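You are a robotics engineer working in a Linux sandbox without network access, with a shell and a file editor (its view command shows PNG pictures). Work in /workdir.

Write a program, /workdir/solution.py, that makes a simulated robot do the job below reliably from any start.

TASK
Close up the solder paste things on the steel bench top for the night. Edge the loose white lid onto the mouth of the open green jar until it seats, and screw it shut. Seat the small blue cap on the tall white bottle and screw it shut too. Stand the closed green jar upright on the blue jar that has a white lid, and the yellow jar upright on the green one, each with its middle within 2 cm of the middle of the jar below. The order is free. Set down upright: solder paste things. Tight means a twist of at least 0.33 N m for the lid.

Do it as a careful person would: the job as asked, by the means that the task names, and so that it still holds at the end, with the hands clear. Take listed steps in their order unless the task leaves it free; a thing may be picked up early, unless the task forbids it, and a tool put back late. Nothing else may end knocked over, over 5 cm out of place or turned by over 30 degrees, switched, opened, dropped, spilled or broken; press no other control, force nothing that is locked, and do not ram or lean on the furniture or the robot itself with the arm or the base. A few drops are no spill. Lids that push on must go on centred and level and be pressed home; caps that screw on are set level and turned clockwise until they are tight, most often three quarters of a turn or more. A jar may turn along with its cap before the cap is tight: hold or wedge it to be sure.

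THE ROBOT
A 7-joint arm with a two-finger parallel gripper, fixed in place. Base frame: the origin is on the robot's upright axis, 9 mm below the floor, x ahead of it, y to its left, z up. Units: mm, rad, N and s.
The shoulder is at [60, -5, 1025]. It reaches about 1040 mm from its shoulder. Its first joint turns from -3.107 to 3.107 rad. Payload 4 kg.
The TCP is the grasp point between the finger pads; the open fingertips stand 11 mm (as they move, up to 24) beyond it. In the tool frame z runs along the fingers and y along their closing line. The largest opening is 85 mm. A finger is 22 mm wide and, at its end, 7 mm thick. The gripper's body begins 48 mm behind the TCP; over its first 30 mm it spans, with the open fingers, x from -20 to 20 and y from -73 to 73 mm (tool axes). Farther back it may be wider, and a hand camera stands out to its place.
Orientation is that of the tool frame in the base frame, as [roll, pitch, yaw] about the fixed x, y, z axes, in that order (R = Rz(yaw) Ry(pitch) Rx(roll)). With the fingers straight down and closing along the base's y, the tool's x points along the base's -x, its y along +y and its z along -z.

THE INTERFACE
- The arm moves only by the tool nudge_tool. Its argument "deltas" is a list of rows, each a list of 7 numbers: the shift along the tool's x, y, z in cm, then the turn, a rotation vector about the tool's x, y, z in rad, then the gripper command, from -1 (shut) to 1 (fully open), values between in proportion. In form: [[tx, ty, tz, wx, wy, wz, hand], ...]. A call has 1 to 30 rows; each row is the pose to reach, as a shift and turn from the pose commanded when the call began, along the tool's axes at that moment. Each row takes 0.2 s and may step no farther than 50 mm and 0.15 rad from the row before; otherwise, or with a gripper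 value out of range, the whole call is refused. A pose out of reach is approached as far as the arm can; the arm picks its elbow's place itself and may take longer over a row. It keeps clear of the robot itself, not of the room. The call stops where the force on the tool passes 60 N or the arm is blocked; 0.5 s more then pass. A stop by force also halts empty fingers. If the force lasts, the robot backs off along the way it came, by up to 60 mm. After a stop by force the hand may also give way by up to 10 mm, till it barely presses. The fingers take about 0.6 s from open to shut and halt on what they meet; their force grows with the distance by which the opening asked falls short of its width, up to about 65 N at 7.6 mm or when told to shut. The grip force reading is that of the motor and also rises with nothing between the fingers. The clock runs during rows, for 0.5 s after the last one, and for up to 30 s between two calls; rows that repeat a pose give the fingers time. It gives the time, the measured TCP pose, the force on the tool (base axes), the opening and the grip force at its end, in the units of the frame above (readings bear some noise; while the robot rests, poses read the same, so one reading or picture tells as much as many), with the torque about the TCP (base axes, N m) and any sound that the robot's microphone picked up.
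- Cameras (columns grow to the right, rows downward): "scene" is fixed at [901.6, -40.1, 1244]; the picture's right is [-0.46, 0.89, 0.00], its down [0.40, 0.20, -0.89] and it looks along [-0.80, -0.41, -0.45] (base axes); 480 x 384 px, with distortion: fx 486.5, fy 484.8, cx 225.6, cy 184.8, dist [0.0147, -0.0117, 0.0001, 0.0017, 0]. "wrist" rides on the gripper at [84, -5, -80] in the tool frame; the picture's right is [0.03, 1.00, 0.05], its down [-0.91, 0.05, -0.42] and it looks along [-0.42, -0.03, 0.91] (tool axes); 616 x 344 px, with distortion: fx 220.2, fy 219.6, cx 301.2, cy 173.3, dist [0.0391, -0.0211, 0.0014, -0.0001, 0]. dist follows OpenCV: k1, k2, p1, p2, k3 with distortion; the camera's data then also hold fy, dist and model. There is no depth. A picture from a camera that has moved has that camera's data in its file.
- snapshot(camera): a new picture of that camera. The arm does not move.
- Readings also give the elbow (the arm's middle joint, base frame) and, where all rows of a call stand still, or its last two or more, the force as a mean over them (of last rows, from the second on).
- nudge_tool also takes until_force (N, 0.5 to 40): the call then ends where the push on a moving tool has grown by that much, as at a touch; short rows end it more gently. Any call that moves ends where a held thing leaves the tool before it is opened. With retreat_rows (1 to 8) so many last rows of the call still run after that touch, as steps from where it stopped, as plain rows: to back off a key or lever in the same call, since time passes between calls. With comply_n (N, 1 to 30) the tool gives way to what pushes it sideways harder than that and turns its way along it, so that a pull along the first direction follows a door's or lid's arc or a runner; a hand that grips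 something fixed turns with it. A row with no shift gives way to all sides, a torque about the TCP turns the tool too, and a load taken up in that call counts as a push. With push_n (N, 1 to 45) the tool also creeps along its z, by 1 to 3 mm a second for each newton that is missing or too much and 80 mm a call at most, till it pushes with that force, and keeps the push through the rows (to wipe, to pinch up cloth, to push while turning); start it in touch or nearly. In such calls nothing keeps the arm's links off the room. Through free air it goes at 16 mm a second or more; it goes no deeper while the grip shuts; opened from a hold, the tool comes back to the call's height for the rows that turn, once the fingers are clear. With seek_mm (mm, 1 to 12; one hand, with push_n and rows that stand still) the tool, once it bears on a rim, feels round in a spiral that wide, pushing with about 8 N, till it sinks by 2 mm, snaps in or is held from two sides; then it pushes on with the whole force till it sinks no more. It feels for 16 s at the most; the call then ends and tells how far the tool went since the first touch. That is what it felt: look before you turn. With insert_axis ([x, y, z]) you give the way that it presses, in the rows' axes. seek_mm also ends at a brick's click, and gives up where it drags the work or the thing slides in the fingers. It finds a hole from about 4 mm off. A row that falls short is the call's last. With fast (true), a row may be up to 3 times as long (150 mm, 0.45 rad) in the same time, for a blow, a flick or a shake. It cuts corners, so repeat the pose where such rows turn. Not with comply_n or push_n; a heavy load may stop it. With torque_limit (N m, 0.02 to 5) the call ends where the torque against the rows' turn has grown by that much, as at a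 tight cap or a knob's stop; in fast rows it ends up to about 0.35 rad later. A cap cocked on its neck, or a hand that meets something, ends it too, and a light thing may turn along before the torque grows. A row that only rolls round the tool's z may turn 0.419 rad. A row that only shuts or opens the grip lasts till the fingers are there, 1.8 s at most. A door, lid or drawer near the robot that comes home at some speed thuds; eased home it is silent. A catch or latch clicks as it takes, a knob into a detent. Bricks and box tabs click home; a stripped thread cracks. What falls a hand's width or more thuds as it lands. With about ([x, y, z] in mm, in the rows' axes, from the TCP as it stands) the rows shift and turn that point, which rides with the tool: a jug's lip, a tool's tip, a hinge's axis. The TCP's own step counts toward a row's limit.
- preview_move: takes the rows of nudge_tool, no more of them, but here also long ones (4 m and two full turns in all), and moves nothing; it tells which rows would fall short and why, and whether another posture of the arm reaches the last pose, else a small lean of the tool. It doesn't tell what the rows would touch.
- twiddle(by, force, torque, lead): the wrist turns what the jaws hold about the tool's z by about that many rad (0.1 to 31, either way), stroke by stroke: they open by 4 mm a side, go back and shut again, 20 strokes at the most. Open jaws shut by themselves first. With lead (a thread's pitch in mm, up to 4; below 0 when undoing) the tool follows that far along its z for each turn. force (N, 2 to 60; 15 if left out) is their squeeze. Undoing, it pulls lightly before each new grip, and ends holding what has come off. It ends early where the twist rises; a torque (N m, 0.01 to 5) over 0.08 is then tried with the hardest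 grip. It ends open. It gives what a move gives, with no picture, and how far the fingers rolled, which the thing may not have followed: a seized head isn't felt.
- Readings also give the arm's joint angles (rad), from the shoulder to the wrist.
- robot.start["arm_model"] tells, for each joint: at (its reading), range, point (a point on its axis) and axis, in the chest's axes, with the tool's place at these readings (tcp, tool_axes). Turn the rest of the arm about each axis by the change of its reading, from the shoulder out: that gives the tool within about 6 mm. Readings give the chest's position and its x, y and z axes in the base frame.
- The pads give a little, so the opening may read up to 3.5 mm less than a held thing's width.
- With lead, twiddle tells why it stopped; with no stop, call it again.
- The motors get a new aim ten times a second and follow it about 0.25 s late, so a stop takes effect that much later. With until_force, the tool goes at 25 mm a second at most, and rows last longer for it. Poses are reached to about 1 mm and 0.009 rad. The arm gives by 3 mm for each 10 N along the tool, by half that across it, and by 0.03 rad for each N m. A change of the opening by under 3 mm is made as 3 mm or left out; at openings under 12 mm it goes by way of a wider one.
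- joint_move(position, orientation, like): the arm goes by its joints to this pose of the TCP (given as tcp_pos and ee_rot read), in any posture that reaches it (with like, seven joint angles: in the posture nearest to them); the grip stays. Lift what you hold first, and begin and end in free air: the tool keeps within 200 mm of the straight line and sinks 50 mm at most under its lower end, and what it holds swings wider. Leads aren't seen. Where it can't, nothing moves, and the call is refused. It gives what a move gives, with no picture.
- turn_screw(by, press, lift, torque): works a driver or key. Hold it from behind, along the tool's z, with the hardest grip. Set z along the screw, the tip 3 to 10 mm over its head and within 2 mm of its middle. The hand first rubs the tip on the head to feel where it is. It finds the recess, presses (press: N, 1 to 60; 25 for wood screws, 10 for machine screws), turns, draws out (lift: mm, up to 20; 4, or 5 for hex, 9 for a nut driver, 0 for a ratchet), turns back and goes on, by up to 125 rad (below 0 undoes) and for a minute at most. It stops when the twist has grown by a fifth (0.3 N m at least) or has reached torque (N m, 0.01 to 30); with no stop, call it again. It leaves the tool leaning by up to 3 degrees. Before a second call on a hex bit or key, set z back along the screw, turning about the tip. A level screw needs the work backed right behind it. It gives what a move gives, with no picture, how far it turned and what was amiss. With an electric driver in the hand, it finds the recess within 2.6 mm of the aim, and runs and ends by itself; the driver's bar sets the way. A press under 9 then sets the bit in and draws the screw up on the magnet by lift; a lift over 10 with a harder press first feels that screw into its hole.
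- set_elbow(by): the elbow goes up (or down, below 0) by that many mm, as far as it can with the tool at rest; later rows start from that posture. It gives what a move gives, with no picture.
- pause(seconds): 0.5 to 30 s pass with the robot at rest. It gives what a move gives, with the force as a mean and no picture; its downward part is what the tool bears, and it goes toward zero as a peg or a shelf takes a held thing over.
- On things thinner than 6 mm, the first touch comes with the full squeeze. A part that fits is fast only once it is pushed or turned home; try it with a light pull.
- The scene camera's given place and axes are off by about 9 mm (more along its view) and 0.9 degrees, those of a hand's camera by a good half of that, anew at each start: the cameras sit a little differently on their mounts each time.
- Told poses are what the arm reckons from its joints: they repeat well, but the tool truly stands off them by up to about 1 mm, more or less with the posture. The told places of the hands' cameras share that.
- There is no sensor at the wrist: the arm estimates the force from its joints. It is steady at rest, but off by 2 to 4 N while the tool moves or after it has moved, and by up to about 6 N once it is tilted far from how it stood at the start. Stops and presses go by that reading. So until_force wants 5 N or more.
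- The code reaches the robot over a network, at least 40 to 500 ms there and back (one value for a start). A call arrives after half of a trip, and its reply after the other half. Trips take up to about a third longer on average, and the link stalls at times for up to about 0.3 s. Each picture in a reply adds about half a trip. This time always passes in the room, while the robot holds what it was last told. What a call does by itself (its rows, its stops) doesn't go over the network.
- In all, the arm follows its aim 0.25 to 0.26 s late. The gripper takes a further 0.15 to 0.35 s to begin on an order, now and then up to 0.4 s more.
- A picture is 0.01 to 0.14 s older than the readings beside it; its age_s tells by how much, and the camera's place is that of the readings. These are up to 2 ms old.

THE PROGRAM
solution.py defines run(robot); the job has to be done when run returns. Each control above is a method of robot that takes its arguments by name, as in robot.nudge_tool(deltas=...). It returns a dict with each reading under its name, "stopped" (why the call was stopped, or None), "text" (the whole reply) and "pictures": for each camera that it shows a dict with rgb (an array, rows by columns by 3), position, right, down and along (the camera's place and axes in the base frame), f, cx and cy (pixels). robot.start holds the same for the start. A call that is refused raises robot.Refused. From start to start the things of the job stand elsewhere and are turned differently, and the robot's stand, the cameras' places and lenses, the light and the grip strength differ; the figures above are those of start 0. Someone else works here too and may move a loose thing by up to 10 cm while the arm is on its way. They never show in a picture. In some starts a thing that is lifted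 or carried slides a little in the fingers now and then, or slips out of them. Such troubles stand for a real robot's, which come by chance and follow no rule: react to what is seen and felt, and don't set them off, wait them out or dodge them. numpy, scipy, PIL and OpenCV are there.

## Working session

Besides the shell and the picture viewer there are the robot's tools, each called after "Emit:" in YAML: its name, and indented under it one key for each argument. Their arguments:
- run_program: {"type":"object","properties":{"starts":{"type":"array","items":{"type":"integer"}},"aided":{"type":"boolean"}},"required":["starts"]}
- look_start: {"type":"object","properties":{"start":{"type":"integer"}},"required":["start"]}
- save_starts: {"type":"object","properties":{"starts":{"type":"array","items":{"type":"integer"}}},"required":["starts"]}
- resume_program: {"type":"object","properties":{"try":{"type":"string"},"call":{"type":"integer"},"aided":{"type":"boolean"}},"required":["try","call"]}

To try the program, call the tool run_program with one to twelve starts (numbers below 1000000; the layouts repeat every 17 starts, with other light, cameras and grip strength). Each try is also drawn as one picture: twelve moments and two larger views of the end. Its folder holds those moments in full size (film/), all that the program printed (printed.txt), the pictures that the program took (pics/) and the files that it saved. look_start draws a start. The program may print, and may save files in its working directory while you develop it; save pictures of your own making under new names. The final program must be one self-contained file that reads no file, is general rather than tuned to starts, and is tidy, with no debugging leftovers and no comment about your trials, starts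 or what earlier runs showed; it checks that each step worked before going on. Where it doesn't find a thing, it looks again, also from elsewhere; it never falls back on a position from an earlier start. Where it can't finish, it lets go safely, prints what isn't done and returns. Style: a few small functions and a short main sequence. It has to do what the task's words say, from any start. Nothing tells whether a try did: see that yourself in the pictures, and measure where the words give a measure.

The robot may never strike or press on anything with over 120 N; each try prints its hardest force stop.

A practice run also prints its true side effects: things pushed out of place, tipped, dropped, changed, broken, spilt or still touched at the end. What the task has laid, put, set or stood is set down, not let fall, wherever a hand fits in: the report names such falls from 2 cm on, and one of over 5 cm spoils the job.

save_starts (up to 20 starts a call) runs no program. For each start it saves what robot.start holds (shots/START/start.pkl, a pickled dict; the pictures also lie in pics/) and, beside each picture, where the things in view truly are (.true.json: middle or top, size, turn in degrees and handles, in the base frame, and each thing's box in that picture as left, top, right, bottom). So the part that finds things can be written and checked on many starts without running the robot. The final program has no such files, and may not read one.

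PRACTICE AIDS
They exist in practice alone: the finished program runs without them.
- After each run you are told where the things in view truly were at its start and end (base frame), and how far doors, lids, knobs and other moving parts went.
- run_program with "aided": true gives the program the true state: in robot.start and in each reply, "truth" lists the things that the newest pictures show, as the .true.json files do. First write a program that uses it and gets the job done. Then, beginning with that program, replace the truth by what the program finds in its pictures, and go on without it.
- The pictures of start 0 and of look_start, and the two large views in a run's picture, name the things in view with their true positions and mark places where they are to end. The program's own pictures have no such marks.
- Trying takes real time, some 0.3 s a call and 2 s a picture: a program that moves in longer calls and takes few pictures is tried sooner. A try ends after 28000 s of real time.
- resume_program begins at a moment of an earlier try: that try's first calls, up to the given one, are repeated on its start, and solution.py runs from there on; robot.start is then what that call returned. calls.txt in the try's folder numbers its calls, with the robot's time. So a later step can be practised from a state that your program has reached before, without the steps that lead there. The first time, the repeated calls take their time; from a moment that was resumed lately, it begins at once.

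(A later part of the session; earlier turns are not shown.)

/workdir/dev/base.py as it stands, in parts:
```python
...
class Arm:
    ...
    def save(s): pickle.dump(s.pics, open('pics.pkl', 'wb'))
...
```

Emit:
run_program:
  starts: [137,138,139,140,141,142,143,144,145,146,147,148]

```text
start 137: the program ran to its end; ended at 1283 s after 674 calls; force stops 0; side effects: none; picture: runs/033_start137/film.png
truly, at the start (base frame, mm): solder paste jar middle [520.0, -217.0, 801.0], turned -92.0 degrees; alcohol bottle middle [202.0, -328.0, 862.0], turned -114.0 degrees; solder paste jar middle [526.0, -72.0, 801.0], turned -138.0 degrees; solder paste jar middle [637.0, 4.0, 801.0], turned 63.0 degrees; lid middle [526.0, -72.0, 831.0], turned -138.0 degrees; lid middle [344.0, -215.0, 777.0], turned 93.0 degrees; lid middle [637.0, 4.0, 831.0], turned 63.0 degrees
truly, at the end (base frame, mm): solder paste jar middle [526.0, -71.0, 872.0], turned 40.0 degrees; alcohol bottle middle [202.0, -330.0, 862.0], turned -135.0 degrees; solder paste jar middle [526.0, -71.0, 801.0], turned -138.0 degrees; solder paste jar middle [526.0, -71.0, 944.0], turned 54.0 degrees; lid middle [526.0, -71.0, 975.0], turned 54.0 degrees; lid middle [526.0, -71.0, 903.0], turned 19.0 degrees; lid middle [526.0, -71.0, 831.0], turned -138.0 degrees; paste mixer start button middle [673.0, -183.0, 816.0], slid to -0.0 (shut 0.0, open 4.0); paste mixer lid middle [834.0, -207.0, 966.0], turned to -0.0 degrees (shut 0.0, open 85.0); paste mixer time dial middle [735.0, -110.0, 810.0], turned to 0.0 degrees (shut 0.0, open 180.0); paste mixer power switch middle [802.0, -42.0, 810.0], turned to 0.0 degrees (shut 0.0, open 90.0); viscometer spindle middle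 [554.0, -492.0, 1001.0], turned to 0.0 degrees (shut 0.0, open 360.0); viscometer head middle [586.0, -526.0, 1092.0], slid to 0.0 (shut 0.0, open 53.0); viscometer power switch middle [490.0, -430.0, 810.0], turned to 0.0 degrees (shut 0.0, open 90.0); lid middle [202.0, -330.0, 951.0], turned -146.0 degrees
truly, parts that move: paste mixer lid turns from 0 (shut) to 85 (open) degrees: -0 at the start, -0 to -0 on the way, -0 at the end; paste mixer start button slides from 0 (shut) to 4 (open) mm: -0 at the start, -0 to -0 on the way, -0 at the end; paste mixer time dial turns from 0 (shut) to 180 (open) degrees: 0 at the start, 0 to 0 on the way, 0 at the end; viscometer spindle turns from 0 (shut) to 360 (open) degrees: 0 at the start, 0 to 0 on the way, 0 at the end; viscometer head slides from 0 (shut) to 53 (open) mm: 0 at the start, 0 to 0 on the way, 0 at the end; viscometer power switch turns from 0 (shut) to 90 (open) degrees: 0 at the start, 0 to 0 on the way, 0 at the end; spatulas drawer slides from 0 (shut) to 346 (open) mm: 0 at the start, 0 to 0 on the way, 0 at the end; paste mixer power switch turns from 0 (shut) to 90 (open) degrees: 0 at the start, 0 to 0 on the way, 0 at the end
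The cap is screwed on with about 0.56 N m.
Trouble: the lid is not in the fingers.
The lid is screwed on with about 0.43 N m.
Trouble: the green jar is not in the fingers.
Trouble: the green jar is not standing where it was.
Trouble: the green jar is not in the fingers.
Trouble: the green jar is not standing where it was.
Trouble: the hand did not get to its place.
Trouble: the green jar is not in the fingers.
Trouble: the green jar is not standing where it was.
The green jar stands on the blue jar, 0 mm off its middle.
The yellow jar stands on the green jar, 0 mm off its middle.

start 138: the program ran to its end; ended at 586 s after 313 calls; force stops 0; side effects: none; picture: runs/033_start138/film.png
truly, at the start (base frame, mm): solder paste jar middle [414.0, -301.0, 801.0], turned -125.0 degrees; alcohol bottle middle [428.0, -567.0, 864.0], turned 67.0 degrees; solder paste jar middle [585.0, -63.0, 801.0], turned -158.0 degrees; solder paste jar middle [670.0, 38.0, 801.0], turned 65.0 degrees; lid middle [585.0, -63.0, 832.0], turned -158.0 degrees; lid middle [670.0, 38.0, 832.0], turned 65.0 degrees; lid middle [388.0, -216.0, 777.0], turned 51.0 degrees
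truly, at the end (base frame, mm): solder paste jar middle [585.0, -64.0, 874.0], turned -158.0 degrees; alcohol bottle middle [422.0, -431.0, 864.0], turned 15.0 degrees; solder paste jar middle [585.0, -63.0, 801.0], turned -158.0 degrees; solder paste jar middle [586.0, -64.0, 947.0], turned 55.0 degrees; lid middle [586.0, -64.0, 978.0], turned 55.0 degrees; lid middle [585.0, -64.0, 905.0], turned 125.0 degrees; lid middle [585.0, -63.0, 832.0], turned -158.0 degrees; paste mixer lid middle [872.0, -197.0, 969.0], turned to -0.0 degrees (shut 0.0, open 85.0); paste mixer start button middle [708.0, -183.0, 817.0], slid to -0.0 (shut 0.0, open 4.0); paste mixer time dial middle [766.0, -106.0, 811.0], turned to 0.0 degrees (shut 0.0, open 180.0); paste mixer power switch middle [829.0, -32.0, 811.0], turned to 0.0 degrees (shut 0.0, open 90.0); viscometer spindle middle [607.0, -505.0, 1006.0], turned to 0.0 degrees (shut 0.0, open 360.0); lid middle [422.0, -431.0, 955.0], turned -165.0 degrees; viscometer head middle [641.0, -538.0, 1098.0], slid to 0.0 (shut 0.0, open 54.0); viscometer power switch middle [538.0, -446.0, 811.0], turned to 0.0 degrees (shut 0.0, open 90.0)
truly, parts that move: paste mixer start button slides from 0 (shut) to 4 (open) mm: -0 at the start, -0 to -0 on the way, -0 at the end; paste mixer lid turns from 0 (shut) to 85 (open) degrees: -0 at the start, -0 to -0 on the way, -0 at the end; paste mixer time dial turns from 0 (shut) to 180 (open) degrees: 0 at the start, 0 to 0 on the way, 0 at the end; viscometer spindle turns from 0 (shut) to 360 (open) degrees: 0 at the start, 0 to 0 on the way, 0 at the end; viscometer head slides from 0 (shut) to 54 (open) mm: 0 at the start, 0 to 0 on the way, 0 at the end; viscometer power switch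 turns from 0 (shut) to 90 (open) degrees: 0 at the start, 0 to 0 on the way, 0 at the end; paste mixer power switch turns from 0 (shut) to 90 (open) degrees: 0 at the start, 0 to 0 on the way, 0 at the end; spatulas drawer slides from 0 (shut) to 352 (open) mm: 0 at the start, 0 to 0 on the way, 0 at the end
The cap is screwed on with about 0.60 N m.
The lid is screwed on with about 0.44 N m.
The green jar stands on the blue jar, 1 mm off its middle.
The yellow jar stands on the green jar, 1 mm off its middle.

start 139: the program ran to its end; ended at 707 s after 370 calls; force stops 0; side effects: none; picture: runs/033_start139/film.png
truly, at the start (base frame, mm): solder paste jar middle [549.0, -444.0, 854.0], turned -145.0 degrees; alcohol bottle middle [234.0, -374.0, 921.0], turned 39.0 degrees; solder paste jar middle [559.0, -156.0, 854.0], turned -161.0 degrees; solder paste jar middle [646.0, -58.0, 854.0], turned 61.0 degrees; lid middle [559.0, -156.0, 887.0], turned -161.0 degrees; lid middle [355.0, -315.0, 828.0], turned 0.0 degrees; lid middle [646.0, -58.0, 887.0], turned 61.0 degrees; lid middle [470.0, -378.0, 825.0], turned 25.0 degrees
truly, at the end (base frame, mm): solder paste jar middle [559.0, -156.0, 932.0], turned -159.0 degrees; alcohol bottle middle [231.0, -374.0, 921.0], turned 2.0 degrees; solder paste jar middle [559.0, -156.0, 854.0], turned -161.0 degrees; solder paste jar middle [558.0, -156.0, 1009.0], turned -23.0 degrees; lid middle [558.0, -156.0, 1042.0], turned -23.0 degrees; lid middle [559.0, -156.0, 965.0], turned 164.0 degrees; lid middle [559.0, -156.0, 887.0], turned -161.0 degrees; paste mixer start button middle [729.0, -238.0, 871.0], slid to -0.0 (shut 0.0, open 4.0); paste mixer lid middle [904.0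, -260.0, 1032.0], turned to -0.0 degrees (shut 0.0, open 85.0); paste mixer time dial middle [795.0, -158.0, 864.0], turned to 0.0 degrees (shut 0.0, open 180.0); paste mixer power switch middle [865.0, -83.0, 864.0], turned to 0.0 degrees (shut 0.0, open 90.0)
truly, parts that move: paste mixer start button slides from 0 (shut) to 4 (open) mm: -0 at the start, -0 to -0 on the way, -0 at the end; paste mixer time dial turns from 0 (shut) to 180 (open) degrees: 0 at the start, 0 to 0 on the way, 0 at the end; viscometer spindle turns from 0 (shut) to 360 (open) degrees: 0 at the start, 0 to 0 on the way, 0 at the end; viscometer head slides from 0 (shut) to 58 (open) mm: 0 at the start, 0 to 0 on the way, 0 at the end; viscometer power switch turns from 0 (shut) to 90 (open) degrees: 0 at the start, 0 to 0 on the way, 0 at the end; spatulas drawer slides from 0 (shut) to 374 (open) mm: 0 at the start, 0 to 0 on the way, 0 at the end; paste mixer lid turns from 0 (shut) to 85 (open) degrees: -0 at the start, -0 to -0 on the way, -0 at the end; paste mixer power switch turns from 0 (shut) to 90 (open) degrees: 0 at the start, 0 to 0 on the way, 0 at the end
The cap is screwed on with about 0.49 N m.
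Trouble: the open jar is not standing where it was.
The lid is screwed on with about 0.49 N m.
The green jar stands on the blue jar, 1 mm off its middle.
The yellow jar stands on the green jar, 1 mm off its middle.

start 140: the program ran to its end; ended at 603 s after 301 calls; force stops 1, the hardest at 60 N; side effects: none; picture: runs/033_start140/film.png
truly, at the start (base frame, mm): solder paste jar middle [344.0, -590.0, 767.0], turned -136.0 degrees; alcohol bottle middle [144.0, -668.0, 828.0], turned 40.0 degrees; solder paste jar middle [390.0, -484.0, 767.0], turned 150.0 degrees; solder paste jar middle [504.0, -516.0, 767.0], turned -9.0 degrees; lid middle [390.0, -484.0, 797.0], turned 150.0 degrees; lid middle [504.0, -516.0, 797.0], turned -9.0 degrees; lid middle [150.0, -414.0, 744.0], turned -53.0 degrees
truly, at the end (base frame, mm): solder paste jar middle [390.0, -485.0, 837.0], turned 154.0 degrees; alcohol bottle middle [146.0, -670.0, 828.0], turned 3.0 degrees; solder paste jar middle [390.0, -484.0, 767.0], turned 150.0 degrees; solder paste jar middle [390.0, -486.0, 907.0], turned -73.0 degrees; lid middle [390.0, -486.0, 937.0], turned -73.0 degrees; lid middle [390.0, -485.0, 867.0], turned 146.0 degrees; lid middle [390.0, -484.0, 797.0], turned 150.0 degrees; paste mixer power switch middle [470.0, -655.0, 777.0], turned to 0.0 degrees (shut 0.0, open 90.0); paste mixer time dial middle [378.0, -646.0, 777.0], turned to 0.0 degrees (shut 0.0, open 180.0); paste mixer lid middle [365.0, -780.0, 928.0], turned to -0.0 degrees (shut 0.0, open 85.0); paste mixer start button middle [285.0, -643.0, 782.0], slid to -0.0 (shut 0.0, open 4.0)
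truly, parts that move: viscometer spindle turns from 0 (shut) to 360 (open) degrees: 0 at the start, 0 to 0 on the way, 0 at the end; viscometer head slides from 0 (shut) to 52 (open) mm: 0 at the start, 0 to 0 on the way, 0 at the end; viscometer power switch turns from 0 (shut) to 90 (open) degrees: 0 at the start, 0 to 0 on the way, 0 at the end; paste mixer start button slides from 0 (shut) to 4 (open) mm: -0 at the start, -0 to -0 on the way, -0 at the end; paste mixer lid turns from 0 (shut) to 85 (open) degrees: -0 at the start, -0 to -0 on the way, -0 at the end; paste mixer time dial turns from 0 (shut) to 180 (open) degrees: 0 at the start, 0 to 0 on the way, 0 at the end; paste mixer power switch turns from 0 (shut) to 90 (open) degrees: 0 at the start, 0 to 0 on the way, 0 at the end; spatulas drawer slides from 0 (shut) to 337 (open) mm: 0 at the start, 0 to 0 on the way, 0 at the end
The cap is screwed on with about 0.49 N m.
The lid is screwed on with about 0.49 N m.
The green jar stands on the blue jar, 1 mm off its middle.
The yellow jar stands on the green jar, 1 mm off its middle.

start 141: the program ran to its end; ended at 588 s after 286 calls; force stops 0; side effects: none; picture: runs/033_start141/film.png
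truly, at the start (base frame, mm): solder paste jar middle [283.0, -563.0, 805.0], turned -114.0 degrees; alcohol bottle middle [-16.0, -560.0, 867.0], turned 2.0 degrees; solder paste jar middle [315.0, -457.0, 805.0], turned 159.0 degrees; solder paste jar middle [436.0, -436.0, 805.0], turned 10.0 degrees; lid middle [42.0, -426.0, 781.0], turned -12.0 degrees; lid middle [315.0, -457.0, 835.0], turned 159.0 degrees; lid middle [102.0, -571.0, 777.0], turned 5.0 degrees; viscometer spindle middle [106.0, -772.0, 1007.0], turned to 0.0 degrees (shut 0.0, open 360.0)
truly, at the end (base frame, mm): solder paste jar middle [315.0, -457.0, 877.0], turned 177.0 degrees; alcohol bottle middle [-16.0, -560.0, 867.0], turned -7.0 degrees; solder paste jar middle [315.0, -457.0, 805.0], turned 159.0 degrees; solder paste jar middle [315.0, -456.0, 949.0], turned -87.0 degrees; lid middle [315.0, -456.0, 980.0], turned -87.0 degrees; lid middle [315.0, -457.0, 908.0], turned -150.0 degrees; lid middle [315.0, -457.0, 835.0], turned 159.0 degrees; paste mixer start button middle [403.0, -619.0, 820.0], slid to -0.0 (shut 0.0, open 4.0); paste mixer lid middle [508.0, -744.0, 971.0], turned to -0.0 degrees (shut 0.0, open 85.0); paste mixer time dial middle [498.0, -605.0, 814.0], turned to -0.0 degrees (shut 0.0, open 180.0); paste mixer power switch middle [593.0, -599.0, 814.0], turned to 0.0 degrees (shut 0.0, open 90.0); viscometer head middle [107.0, -819.0, 1099.0], slid to 0.0 (shut 0.0, open 54.0); viscometer power switch middle [100.0, -682.0, 814.0], turned to 0.0 degrees (shut 0.0, open 90.0)
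truly, parts that move: viscometer spindle turns from 0 (shut) to 360 (open) degrees: 0 at the start, 0 to 0 on the way, 0 at the end; viscometer head slides from 0 (shut) to 54 (open) mm: 0 at the start, 0 to 0 on the way, 0 at the end; viscometer power switch turns from 0 (shut) to 90 (open) degrees: 0 at the start, 0 to 0 on the way, 0 at the end; paste mixer start button slides from 0 (shut) to 4 (open) mm: -0 at the start, -0 to -0 on the way, -0 at the end; spatulas drawer slides from 0 (shut) to 348 (open) mm: 0 at the start, 0 to 0 on the way, 0 at the end; paste mixer time dial turns from 0 (shut) to 180 (open) degrees: -0 at the start, -0 to -0 on the way, -0 at the end; paste mixer lid turns from 0 (shut) to 85 (open) degrees: -0 at the start, -0 to -0 on the way, -0 at the end; paste mixer power switch turns from 0 (shut) to 90 (open) degrees: 0 at the start, 0 to 0 on the way, 0 at the end
The cap is screwed on with about 0.69 N m.
The lid is screwed on with about 0.58 N m.
The green jar stands on the blue jar, 1 mm off its middle.
The yellow jar stands on the green jar, 1 mm off its middle.

start 142: the program ran to its end; ended at 544 s after 280 calls; force stops 0; side effects: none; picture: runs/033_start142/film.png
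truly, at the start (base frame, mm): solder paste jar middle [371.0, -526.0, 905.0], turned 74.0 degrees; alcohol bottle middle [26.0, -441.0, 975.0], turned 114.0 degrees; solder paste jar middle [429.0, -331.0, 905.0], turned -178.0 degrees; solder paste jar middle [574.0, -333.0, 905.0], turned 8.0 degrees; lid middle [135.0, -326.0, 878.0], turned 38.0 degrees; lid middle [195.0, -474.0, 874.0], turned -8.0 degrees; viscometer power switch middle [66.0, -684.0, 916.0], turned to 0.0 degrees (shut 0.0, open 90.0); viscometer spindle middle [76.0, -785.0, 1133.0], turned to 0.0 degrees (shut 0.0, open 360.0)
truly, at the end (base frame, mm): solder paste jar middle [429.0, -331.0, 986.0], turned 88.0 degrees; alcohol bottle middle [25.0, -440.0, 975.0], turned 94.0 degrees; solder paste jar middle [429.0, -331.0, 905.0], turned -178.0 degrees; solder paste jar middle [428.0, -331.0, 1068.0], turned -44.0 degrees; lid middle [428.0, -331.0, 1102.0], turned -44.0 degrees; lid middle [429.0, -331.0, 1021.0], turned -139.0 degrees; lid middle [429.0, -331.0, 939.0], turned -178.0 degrees; paste mixer time dial middle [512.0, -588.0, 916.0], turned to 0.0 degrees (shut 0.0, open 180.0); paste mixer power switch middle [620.0, -578.0, 916.0], turned to 0.0 degrees (shut 0.0, open 90.0); paste mixer start button middle [406.0, -605.0, 922.0], slid to -0.0 (shut 0.0, open 4.0); paste mixer lid middle [527.0, -744.0, 1092.0], turned to -0.0 degrees (shut 0.0, open 85.0)
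truly, parts that move: viscometer power switch turns from 0 (shut) to 90 (open) degrees: 0 at the start, 0 to 0 on the way, 0 at the end; viscometer spindle turns from 0 (shut) to 360 (open) degrees: 0 at the start, 0 to 0 on the way, 0 at the end; viscometer head slides from 0 (shut) to 60 (open) mm: 0 at the start, 0 to 0 on the way, 0 at the end; paste mixer start button slides from 0 (shut) to 4 (open) mm: -0 at the start, -0 to -0 on the way, -0 at the end; paste mixer time dial turns from 0 (shut) to 180 (open) degrees: 0 at the start, 0 to 0 on the way, 0 at the end; paste mixer lid turns from 0 (shut) to 85 (open) degrees: -0 at the start, -0 to -0 on the way, -0 at the end; paste mixer power switch turns from 0 (shut) to 90 (open) degrees: 0 at the start, 0 to 0 on the way, 0 at the end; spatulas drawer slides from 0 (shut) to 392 (open) mm: 0 at the start, 0 to 0 on the way, 0 at the end
The cap is screwed on with about 0.57 N m.
The lid is screwed on with about 0.48 N m.
The green jar stands on the blue jar, 1 mm off its middle.
The yellow jar stands on the green jar, 1 mm off its middle.

start 143: the program ran to its end; ended at 627 s after 294 calls; force stops 0; side effects: none; picture: runs/033_start143/film.png
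truly, at the start (base frame, mm): solder paste jar middle [532.0, -407.0, 821.0], turned 123.0 degrees; alcohol bottle middle [338.0, -497.0, 885.0], turned 7.0 degrees; solder paste jar middle [533.0, -213.0, 821.0], turned -166.0 degrees; solder paste jar middle [622.0, -139.0, 821.0], turned 26.0 degrees; lid middle [533.0, -213.0, 853.0], turned -166.0 degrees; lid middle [622.0, -139.0, 853.0], turned 26.0 degrees
truly, at the end (base frame, mm): solder paste jar middle [533.0, -212.0, 895.0], turned 63.0 degrees; alcohol bottle middle [336.0, -495.0, 885.0], turned -30.0 degrees; solder paste jar middle [533.0, -213.0, 821.0], turned -166.0 degrees; solder paste jar middle [534.0, -212.0, 969.0], turned -70.0 degrees; lid middle [534.0, -212.0, 1000.0], turned -70.0 degrees; lid middle [533.0, -212.0, 926.0], turned -134.0 degrees; lid middle [533.0, -213.0, 853.0], turned -166.0 degrees; paste mixer start button middle [705.0, -284.0, 837.0], slid to -0.0 (shut 0.0, open 4.0); paste mixer lid middle [868.0, -319.0, 991.0], turned to -0.0 degrees (shut 0.0, open 85.0); paste mixer time dial middle [773.0, -214.0, 831.0], turned to 0.0 degrees (shut 0.0, open 180.0); paste mixer power switch middle [846.0, -149.0, 831.0], turned to 0.0 degrees (shut 0.0, open 90.0); lid middle [336.0, -495.0, 976.0], turned 175.0 degrees; viscometer head middle [592.0, -629.0, 1121.0], slid to 0.0 (shut 0.0, open 55.0)
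truly, parts that move: paste mixer start button slides from 0 (shut) to 4 (open) mm: -0 at the start, -0 to -0 on the way, -0 at the end; viscometer spindle turns from 0 (shut) to 360 (open) degrees: 0 at the start, 0 to 0 on the way, 0 at the end; paste mixer lid turns from 0 (shut) to 85 (open) degrees: -0 at the start, -0 to -0 on the way, -0 at the end; viscometer head slides from 0 (shut) to 55 (open) mm: 0 at the start, 0 to 0 on the way, 0 at the end; viscometer power switch turns from 0 (shut) to 90 (open) degrees: 0 at the start, 0 to 0 on the way, 0 at the end; spatulas drawer slides from 0 (shut) to 354 (open) mm: 0 at the start, 0 to 0 on the way, 0 at the end; paste mixer time dial turns from 0 (shut) to 180 (open) degrees: 0 at the start, 0 to 0 on the way, 0 at the end; paste mixer power switch turns from 0 (shut) to 90 (open) degrees: 0 at the start, 0 to 0 on the way, 0 at the end
The cap is screwed on with about 0.57 N m.
The lid is screwed on with about 0.51 N m.
The green jar stands on the blue jar, 1 mm off its middle.
The yellow jar stands on the green jar, 0 mm off its middle.

start 144: the program ran to its end; ended at 569 s after 293 calls; force stops 0; side effects: none; picture: runs/033_start144/film.png
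truly, at the start (base frame, mm): solder paste jar middle [274.0, -588.0, 775.0], turned -155.0 degrees; alcohol bottle middle [35.0, -526.0, 836.0], turned -20.0 degrees; solder paste jar middle [373.0, -522.0, 775.0], turned 151.0 degrees; solder paste jar middle [502.0, -526.0, 775.0], turned 3.0 degrees; lid middle [129.0, -461.0, 752.0], turned -3.0 degrees; lid middle [175.0, -600.0, 749.0], turned -24.0 degrees; viscometer spindle middle [-31.0, -799.0, 973.0], turned to 0.0 degrees (shut 0.0, open 360.0); lid middle [373.0, -522.0, 805.0], turned 151.0 degrees; viscometer power switch middle [-27.0, -711.0, 785.0], turned to 0.0 degrees (shut 0.0, open 90.0)
truly, at the end (base frame, mm): solder paste jar middle [373.0, -522.0, 846.0], turned -171.0 degrees; alcohol bottle middle [34.0, -525.0, 836.0], turned -69.0 degrees; solder paste jar middle [373.0, -522.0, 775.0], turned 151.0 degrees; solder paste jar middle [372.0, -521.0, 916.0], turned -70.0 degrees; lid middle [372.0, -521.0, 946.0], turned -70.0 degrees; lid middle [373.0, -522.0, 876.0], turned 16.0 degrees; lid middle [373.0, -522.0, 805.0], turned 151.0 degrees; paste mixer power switch middle [461.0, -685.0, 785.0], turned to 0.0 degrees (shut 0.0, open 90.0); paste mixer lid middle [361.0, -817.0, 937.0], turned to -0.0 degrees (shut 0.0, open 85.0); paste mixer time dial middle [367.0, -681.0, 785.0], turned to -0.0 degrees (shut 0.0, open 180.0); paste mixer start button middle [273.0, -684.0, 790.0], slid to -0.0 (shut 0.0, open 4.0)
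truly, parts that move: viscometer spindle turns from 0 (shut) to 360 (open) degrees: 0 at the start, 0 to 0 on the way, 0 at the end; viscometer power switch turns from 0 (shut) to 90 (open) degrees: 0 at the start, 0 to 0 on the way, 0 at the end; viscometer head slides from 0 (shut) to 52 (open) mm: 0 at the start, 0 to 0 on the way, 0 at the end; paste mixer start button slides from 0 (shut) to 4 (open) mm: -0 at the start, -0 to -0 on the way, -0 at the end; paste mixer time dial turns from 0 (shut) to 180 (open) degrees: -0 at the start, -0 to -0 on the way, -0 at the end; paste mixer lid turns from 0 (shut) to 85 (open) degrees: -0 at the start, -0 to -0 on the way, -0 at the end; paste mixer power switch turns from 0 (shut) to 90 (open) degrees: 0 at the start, 0 to 0 on the way, 0 at the end; spatulas drawer slides from 0 (shut) to 340 (open) mm: 0 at the start, 0 to 0 on the way, 0 at the end
The cap is screwed on with about 0.56 N m.
The lid is screwed on with about 0.45 N m.
The green jar stands on the blue jar, 1 mm off its middle.
The yellow jar stands on the green jar, 0 mm off its middle.

start 145: the program ran to its end; ended at 537 s after 290 calls; force stops 0; side effects: none; picture: runs/033_start145/film.png
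truly, at the start (base frame, mm): solder paste jar middle [357.0, -497.0, 881.0], turned -1.0 degrees; alcohol bottle middle [-2.0, -459.0, 950.0], turned 172.0 degrees; solder paste jar middle [426.0, -368.0, 881.0], turned -177.0 degrees; solder paste jar middle [556.0, -374.0, 881.0], turned -6.0 degrees; lid middle [162.0, -375.0, 855.0], turned 19.0 degrees; lid middle [217.0, -513.0, 851.0], turned 48.0 degrees; viscometer spindle middle [120.0, -750.0, 1104.0], turned to 0.0 degrees (shut 0.0, open 360.0); viscometer power switch middle [110.0, -651.0, 892.0], turned to 0.0 degrees (shut 0.0, open 90.0); viscometer head middle [123.0, -801.0, 1205.0], slid to 0.0 (shut 0.0, open 59.0)
truly, at the end (base frame, mm): solder paste jar middle [426.0, -367.0, 961.0], turned -68.0 degrees; alcohol bottle middle [-1.0, -458.0, 950.0], turned 152.0 degrees; solder paste jar middle [426.0, -368.0, 881.0], turned -177.0 degrees; solder paste jar middle [426.0, -367.0, 1041.0], turned -67.0 degrees; lid middle [426.0, -367.0, 1074.0], turned -67.0 degrees; lid middle [426.0, -367.0, 995.0], turned -174.0 degrees; lid middle [426.0, -368.0, 915.0], turned -177.0 degrees; paste mixer time dial middle [546.0, -552.0, 892.0], turned to 0.0 degrees (shut 0.0, open 180.0); paste mixer start button middle [441.0, -571.0, 898.0], slid to -0.0 (shut 0.0, open 4.0); paste mixer power switch middle [651.0, -541.0, 892.0], turned to 0.0 degrees (shut 0.0, open 90.0); paste mixer lid middle [562.0, -705.0, 1064.0], turned to -0.0 degrees (shut 0.0, open 85.0)
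truly, parts that move: viscometer spindle turns from 0 (shut) to 360 (open) degrees: 0 at the start, 0 to 0 on the way, 0 at the end; viscometer power switch turns from 0 (shut) to 90 (open) degrees: 0 at the start, 0 to 0 on the way, 0 at the end; viscometer head slides from 0 (shut) to 59 (open) mm: 0 at the start, 0 to 0 on the way, 0 at the end; paste mixer start button slides from 0 (shut) to 4 (open) mm: -0 at the start, -0 to -0 on the way, -0 at the end; paste mixer time dial turns from 0 (shut) to 180 (open) degrees: 0 at the start, 0 to 0 on the way, 0 at the end; paste mixer lid turns from 0 (shut) to 85 (open) degrees: -0 at the start, -0 to -0 on the way, -0 at the end; paste mixer power switch turns from 0 (shut) to 90 (open) degrees: 0 at the start, 0 to 0 on the way, 0 at the end; spatulas drawer slides from 0 (shut) to 384 (open) mm: 0 at the start, 0 to 0 on the way, 0 at the end
The cap is screwed on with about 0.69 N m.
The lid is screwed on with about 0.57 N m.
The green jar stands on the blue jar, 1 mm off its middle.
The yellow jar stands on the green jar, 0 mm off its middle.

start 146: the program ran to its end; ended at 527 s after 267 calls; force stops 0; side effects: none; picture: runs/033_start146/film.png
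truly, at the start (base frame, mm): solder paste jar middle [604.0, -138.0, 872.0], turned -76.0 degrees; alcohol bottle middle [297.0, -502.0, 939.0], turned -105.0 degrees; solder paste jar middle [661.0, -2.0, 872.0], turned -151.0 degrees; solder paste jar middle [748.0, 63.0, 872.0], turned 24.0 degrees; lid middle [432.0, -173.0, 846.0], turned -4.0 degrees; viscometer spindle middle [562.0, -557.0, 1091.0], turned to 0.0 degrees (shut 0.0, open 360.0); viscometer head middle [596.0, -596.0, 1189.0], slid to 0.0 (shut 0.0, open 58.0); lid middle [561.0, -251.0, 842.0], turned 26.0 degrees; viscometer power switch middle [495.0, -487.0, 882.0], turned to 0.0 degrees (shut 0.0, open 90.0)
truly, at the end (base frame, mm): solder paste jar middle [660.0, -1.0, 950.0], turned -98.0 degrees; alcohol bottle middle [296.0, -506.0, 939.0], turned -130.0 degrees; solder paste jar middle [661.0, -2.0, 872.0], turned -151.0 degrees; solder paste jar middle [659.0, -3.0, 1028.0], turned -59.0 degrees; lid middle [659.0, -3.0, 1061.0], turned -59.0 degrees; lid middle [660.0, -1.0, 983.0], turned 177.0 degrees; lid middle [661.0, -2.0, 905.0], turned -151.0 degrees; paste mixer power switch middle [847.0, -77.0, 882.0], turned to 0.0 degrees (shut 0.0, open 90.0); paste mixer lid middle [877.0, -257.0, 1051.0], turned to -0.0 degrees (shut 0.0, open 85.0)
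truly, parts that move: viscometer spindle turns from 0 (shut) to 360 (open) degrees: 0 at the start, 0 to 0 on the way, 0 at the end; viscometer head slides from 0 (shut) to 58 (open) mm: 0 at the start, 0 to 0 on the way, 0 at the end; viscometer power switch turns from 0 (shut) to 90 (open) degrees: 0 at the start, 0 to 0 on the way, 0 at the end; paste mixer start button slides from 0 (shut) to 4 (open) mm: -0 at the start, -0 to -0 on the way, -0 at the end; paste mixer lid turns from 0 (shut) to 85 (open) degrees: -0 at the start, -0 to -0 on the way, -0 at the end; paste mixer time dial turns from 0 (shut) to 180 (open) degrees: 0 at the start, 0 to 0 on the way, 0 at the end; paste mixer power switch turns from 0 (shut) to 90 (open) degrees: 0 at the start, 0 to 0 on the way, 0 at the end; spatulas drawer slides from 0 (shut) to 376 (open) mm: 0 at the start, 0 to 0 on the way, 0 at the end
The cap is screwed on with about 0.58 N m.
The lid is screwed on with about 0.57 N m.
The green jar stands on the blue jar, 1 mm off its middle.
The yellow jar stands on the green jar, 2 mm off its middle.

start 147: the program ran to its end; ended at 557 s after 305 calls; force stops 0; side effects: none; picture: runs/033_start147/film.png
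truly, at the start (base frame, mm): solder paste jar middle [717.0, -277.0, 868.0], turned -149.0 degrees; alcohol bottle middle [350.0, -417.0, 935.0], turned 40.0 degrees; solder paste jar middle [653.0, 13.0, 868.0], turned -130.0 degrees; solder paste jar middle [756.0, 128.0, 868.0], turned 60.0 degrees; lid middle [463.0, -178.0, 842.0], turned 23.0 degrees; viscometer power switch middle [588.0, -402.0, 878.0], turned to 0.0 degrees (shut 0.0, open 90.0)
truly, at the end (base frame, mm): solder paste jar middle [653.0, 13.0, 946.0], turned -180.0 degrees; alcohol bottle middle [347.0, -418.0, 935.0], turned 8.0 degrees; solder paste jar middle [653.0, 13.0, 868.0], turned -130.0 degrees; solder paste jar middle [654.0, 14.0, 1025.0], turned 51.0 degrees; lid middle [654.0, 14.0, 1058.0], turned 51.0 degrees; lid middle [653.0, 13.0, 979.0], turned 144.0 degrees; lid middle [653.0, 13.0, 901.0], turned -130.0 degrees; paste mixer start button middle [757.0, -112.0, 884.0], slid to -0.0 (shut 0.0, open 4.0); paste mixer lid middle [935.0, -119.0, 1048.0], turned to -0.0 degrees (shut 0.0, open 85.0); paste mixer time dial middle [816.0, -26.0, 878.0], turned to 0.0 degrees (shut 0.0, open 180.0); paste mixer power switch middle [880.0, 56.0, 878.0], turned to 0.0 degrees (shut 0.0, open 90.0); viscometer spindle middle [664.0, -462.0, 1087.0], turned to 0.0 degrees (shut 0.0, open 360.0); viscometer head middle [703.0, -496.0, 1187.0], slid to 0.0 (shut 0.0, open 58.0); viscometer power switch middle [588.0, -402.0, 878.0], turned to 0.0 degrees (shut 0.0, open 90.0)
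truly, parts that move: viscometer power switch turns from 0 (shut) to 90 (open) degrees: 0 at the start, 0 to 0 on the way, 0 at the end; viscometer spindle turns from 0 (shut) to 360 (open) degrees: 0 at the start, 0 to 0 on the way, 0 at the end; viscometer head slides from 0 (shut) to 58 (open) mm: 0 at the start, 0 to 0 on the way, 0 at the end; paste mixer start button slides from 0 (shut) to 4 (open) mm: -0 at the start, -0 to -0 on the way, -0 at the end; paste mixer time dial turns from 0 (shut) to 180 (open) degrees: 0 at the start, 0 to 0 on the way, 0 at the end; paste mixer lid turns from 0 (shut) to 85 (open) degrees: -0 at the start, -0 to -0 on the way, -0 at the end; paste mixer power switch turns from 0 (shut) to 90 (open) degrees: 0 at the start, 0 to 0 on the way, 0 at the end; spatulas drawer slides from 0 (shut) to 378 (open) mm: 0 at the start, 0 to 0 on the way, 0 at the end
The cap is screwed on with about 0.57 N m.
The lid is screwed on with about 0.55 N m.
The green jar stands on the blue jar, 1 mm off its middle.
The yellow jar stands on the green jar, 1 mm off its middle.

start 148: the program ran to its end; ended at 623 s after 324 calls; force stops 0; side effects: none; picture: runs/033_start148/film.png
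truly, at the start (base frame, mm): solder paste jar middle [488.0, -274.0, 868.0], turned -116.0 degrees; alcohol bottle middle [318.0, -435.0, 936.0], turned 154.0 degrees; solder paste jar middle [572.0, -145.0, 868.0], turned -146.0 degrees; solder paste jar middle [676.0, -57.0, 868.0], turned 22.0 degrees; lid middle [325.0, -301.0, 841.0], turned -6.0 degrees; lid middle [572.0, -145.0, 901.0], turned -146.0 degrees; lid middle [467.0, -376.0, 838.0], turned -12.0 degrees; viscometer spindle middle [525.0, -612.0, 1088.0], turned to 0.0 degrees (shut 0.0, open 360.0); viscometer power switch middle [462.0, -537.0, 878.0], turned to 0.0 degrees (shut 0.0, open 90.0); paste mixer start button middle [689.0, -287.0, 884.0], slid to -0.0 (shut 0.0, open 4.0); viscometer head middle [556.0, -653.0, 1188.0], slid to 0.0 (shut 0.0, open 59.0); lid middle [676.0, -57.0, 901.0], turned 22.0 degrees
truly, at the end (base frame, mm): solder paste jar middle [573.0, -145.0, 946.0], turned 35.0 degrees; alcohol bottle middle [318.0, -435.0, 936.0], turned 111.0 degrees; solder paste jar middle [572.0, -145.0, 868.0], turned -146.0 degrees; solder paste jar middle [573.0, -145.0, 1025.0], turned -53.0 degrees; lid middle [573.0, -145.0, 1059.0], turned -53.0 degrees; lid middle [573.0, -145.0, 980.0], turned -121.0 degrees; lid middle [572.0, -145.0, 901.0], turned -146.0 degrees; paste mixer time dial middle [764.0, -214.0, 878.0], turned to -0.0 degrees (shut 0.0, open 180.0); paste mixer start button middle [689.0, -287.0, 884.0], slid to -0.0 (shut 0.0, open 4.0); paste mixer lid middle [862.0, -330.0, 1049.0], turned to -0.0 degrees (shut 0.0, open 85.0); paste mixer power switch middle [844.0, -147.0, 878.0], turned to 0.0 degrees (shut 0.0, open 90.0)
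truly, parts that move: viscometer spindle turns from 0 (shut) to 360 (open) degrees: 0 at the start, 0 to 0 on the way, 0 at the end; viscometer power switch turns from 0 (shut) to 90 (open) degrees: 0 at the start, 0 to 0 on the way, 0 at the end; paste mixer start button slides from 0 (shut) to 4 (open) mm: -0 at the start, -0 to -0 on the way, -0 at the end; viscometer head slides from 0 (shut) to 59 (open) mm: 0 at the start, 0 to 0 on the way, 0 at the end; paste mixer time dial turns from 0 (shut) to 180 (open) degrees: -0 at the start, -0 to -0 on the way, -0 at the end; paste mixer power switch turns from 0 (shut) to 90 (open) degrees: 0 at the start, 0 to 0 on the way, 0 at the end; paste mixer lid turns from 0 (shut) to 85 (open) degrees: -0 at the start, -0 to -0 on the way, -0 at the end; spatulas drawer slides from 0 (shut) to 380 (open) mm: 0 at the start, 0 to 0 on the way, 0 at the end
The cap is screwed on with about 0.55 N m.
The lid is screwed on with about 0.52 N m.
The green jar stands on the blue jar, 1 mm off its middle.
The yellow jar stands on the green jar, 0 mm off its middle.
```

```bash
cd /workdir && awk 'NF>4' runs/033_start140/calls.txt | cut -c1-160 | head -30; awk '{printf "%s:%s:%s ", $1,$2,substr($4,1,3)}' runs/033_start140/calls.txt | tr ' ' '\n' | sed -n 120,260p | tr '\n' ' '; python - <<'EOF'
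import glob
from PIL import Image, ImageDraw
ims=[]
for s in range(137,149):
    f=sorted(glob.glob(f'runs/033_start{s}/film/*.png'))[-1]
    im=Image.open(f).convert('RGB').crop((70,0,570,400)); ImageDraw.Draw(im).text((4,4),str(s),fill='yellow'); ims.append(im)
w,h=ims[0].size
M=Image.new('RGB',(4*w,3*h))
for i,im in enumerate(ims): M.paste(im,(i%4*w,i//4*h))
M.thumbnail((1700,1700)); M.save('/tmp/ends.png')
EOF
```

```text
120:282.6:nud 121:285.8:nud 122:286.8:nud 123:287.8:nud 124:289.0:pau 125:290.3:pau 126:291.6:pau 127:292.8:pau 128:294.1:pau 129:296.2:nud 130:298.6:nud 131:299.8:nud 132:301.0:nud 133:302.1:nud 134:303.3:nud 135:304.5:nud 136:305.7:nud 137:306.8:nud 138:308.0:nud 139:309.5:nud 140:311.9:nud 141:313.7:nud 142:314.9:nud 143:316.5:nud 144:318.1:set 145:320.2:nud 146:331.0:nud 147:332.1:nud 148:333.4:pau 149:333.7:sna 150:336.8:nud 151:337.8:nud 152:339.1:nud 153:340.4:pau 154:340.7:sna 155:342.9:nud 156:344.3:nud 157:351.1:nud 158:352.6:nud 159:355.8:nud 160:356.8:nud 161:357.1:sna 162:359.4:nud 163:360.4:nud 164:361.3:nud 165:362.3:nud 166:364.5:nud 167:365.5:nud 168:367.4:nud 169:368.9:nud 170:371.2:nud 171:372.6:nud 172:373.7:nud 173:375.1:nud 174:376.7:set 175:385.1:nud 176:388.5:nud 177:389.8:pau 178:390.0:sna 179:391.7:nud 180:394.1:nud 181:395.2:nud 182:396.2:nud 183:396.5:sna 184:398.8:nud 185:400.9:nud 186:401.8:nud 187:404.1:nud 188:405.4:pau 189:405.7:sna 190:407.2:nud 191:412.6:nud 192:415.7:nud 193:416.7:nud 194:418.8:nud 195:419.1:sna 196:421.9:nud 197:423.7:nud 198:424.6:nud 199:425.6:nud 200:427.5:nud 201:429.9:nud 202:432.9:nud 203:435.3:nud 204:437.1:nud 205:440.1:nud 206:441.1:nud 207:442.1:nud 208:443.1:nud 209:445.6:nud 210:448.0:nud 211:451.0:nud 212:453.4:nud 213:455.1:nud 214:458.1:nud 215:459.1:nud 216:461.2:nud 217:463.5:nud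 218:467.1:nud 219:469.5:nud 220:471.3:nud 221:474.3:nud 222:475.3:nud 223:476.3:nud 224:477.3:nud 225:478.6:pau 226:479.9:pau 227:481.2:pau 228:482.4:pau 229:483.7:pau 230:485.8:nud 231:488.1:nud 232:489.3:nud 233:490.5:nud 234:491.7:nud 235:492.8:nud 236:494.0:nud 237:495.2:nud 238:496.4:nud 239:497.6:nud 240:498.6:nud 241:499.6:nud 242:500.6:nud 243:501.5:nud 244:502.8:nud 245:505.1:nud 246:506.9:nud 247:509.1:nud 248:511.2:nud 249:513.1:set 250:515.4:nud 251:516.6:pau 252:517.0:sna 253:518.6:nud 254:520.8:nud 255:521.1:sna 256:524.4:nud 257:526.4:nud 258:528.2:nud 259:529.7:nud 260:533.6:nud 
```

View /tmp/ends.png

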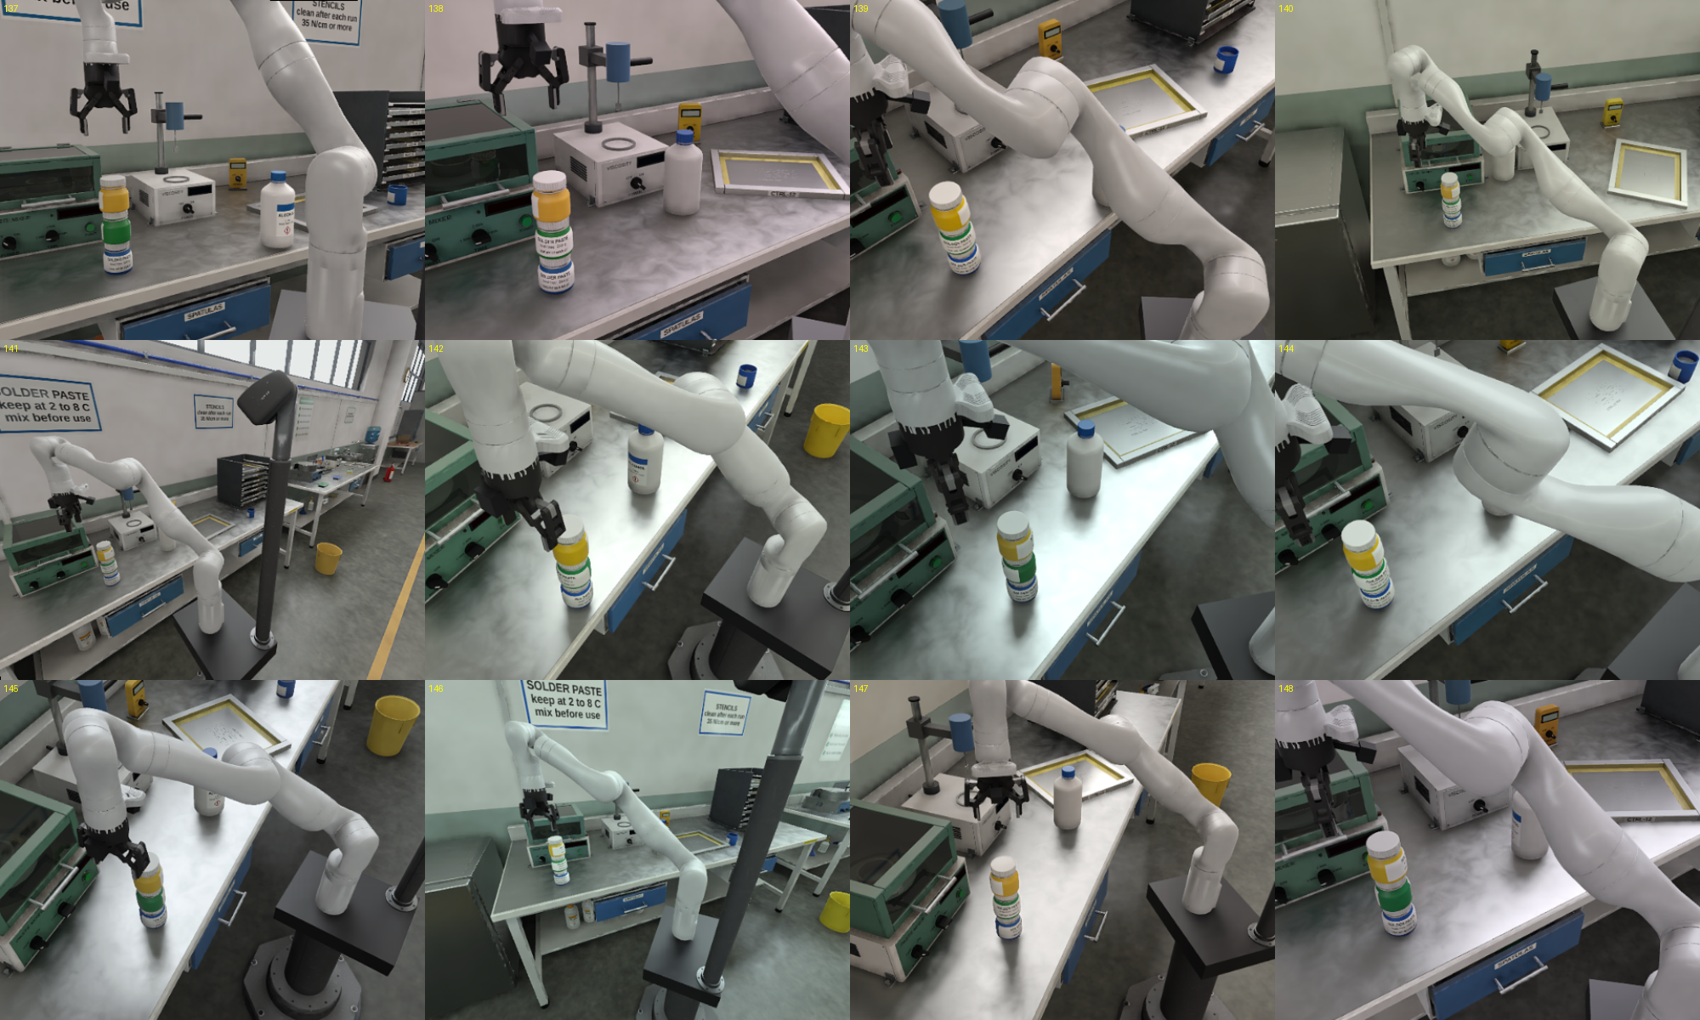

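View /workdir/runs/033_start137/film.png

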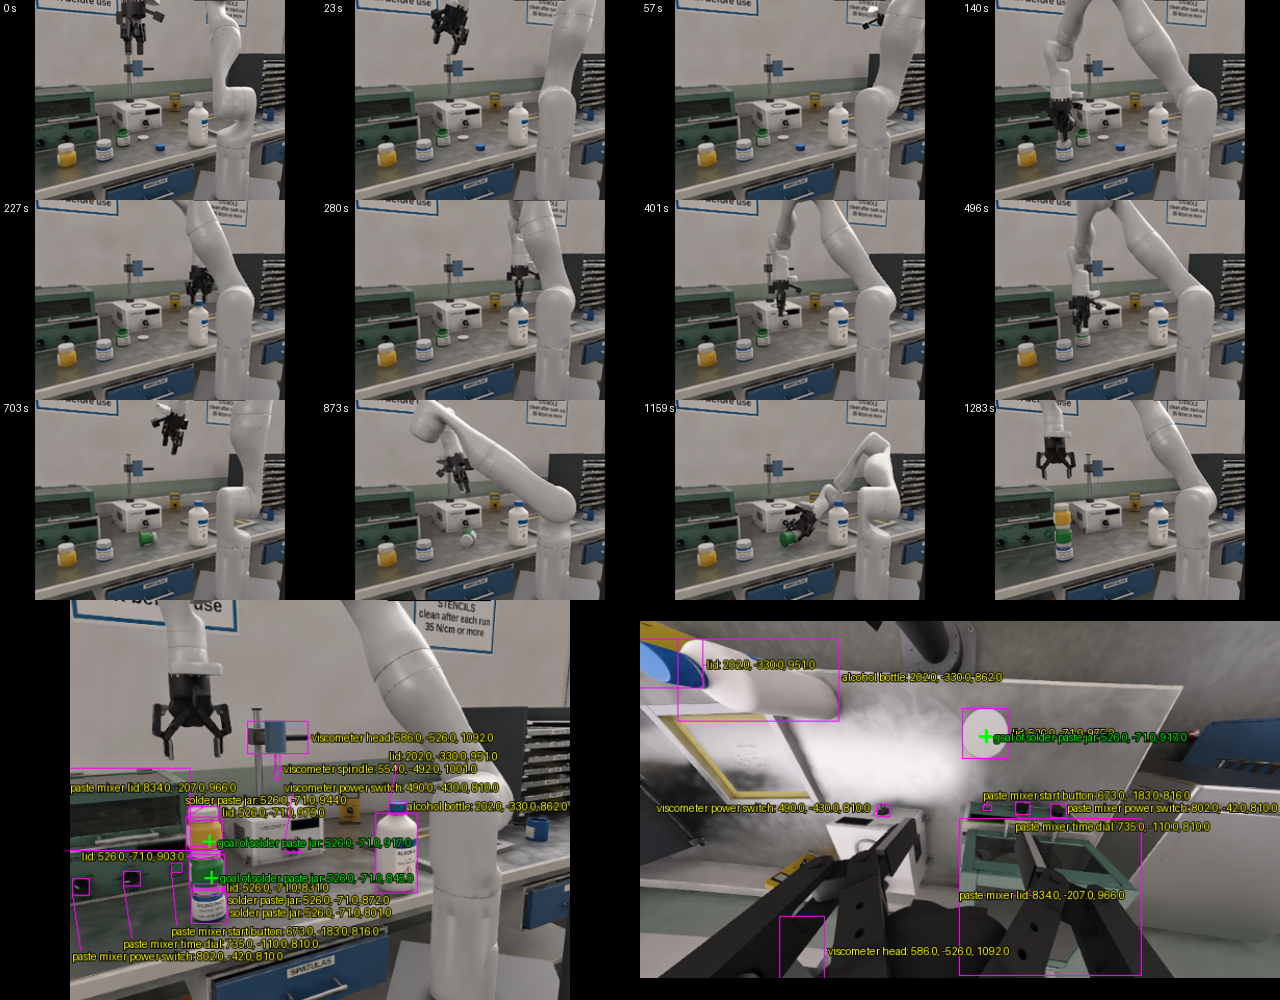

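```bash
cd /workdir && cp dev/sol.py dev/sol_v7.py && python - <<'EOF'
import glob
from PIL import Image, ImageDraw
ims=[]
for s in (139,140,141,144,146,148):
    for f in sorted(glob.glob(f'runs/033_start{s}/film/*.png'))[5:11]:
        im=Image.open(f).convert('RGB').crop((170,20,510,320)); ImageDraw.Draw(im).text((4,4),f'{s} '+f.split('_')[-1],fill='yellow'); ims.append(im)
w,h=ims[0].size
M=Image.new('RGB',(6*w,6*h))
for i,im in enumerate(ims): M.paste(im,(i%6*w,i//6*h))
M.thumbnail((1600,1600)); M.save('/tmp/caps.png')
EOF
```

```text
(no output)
```

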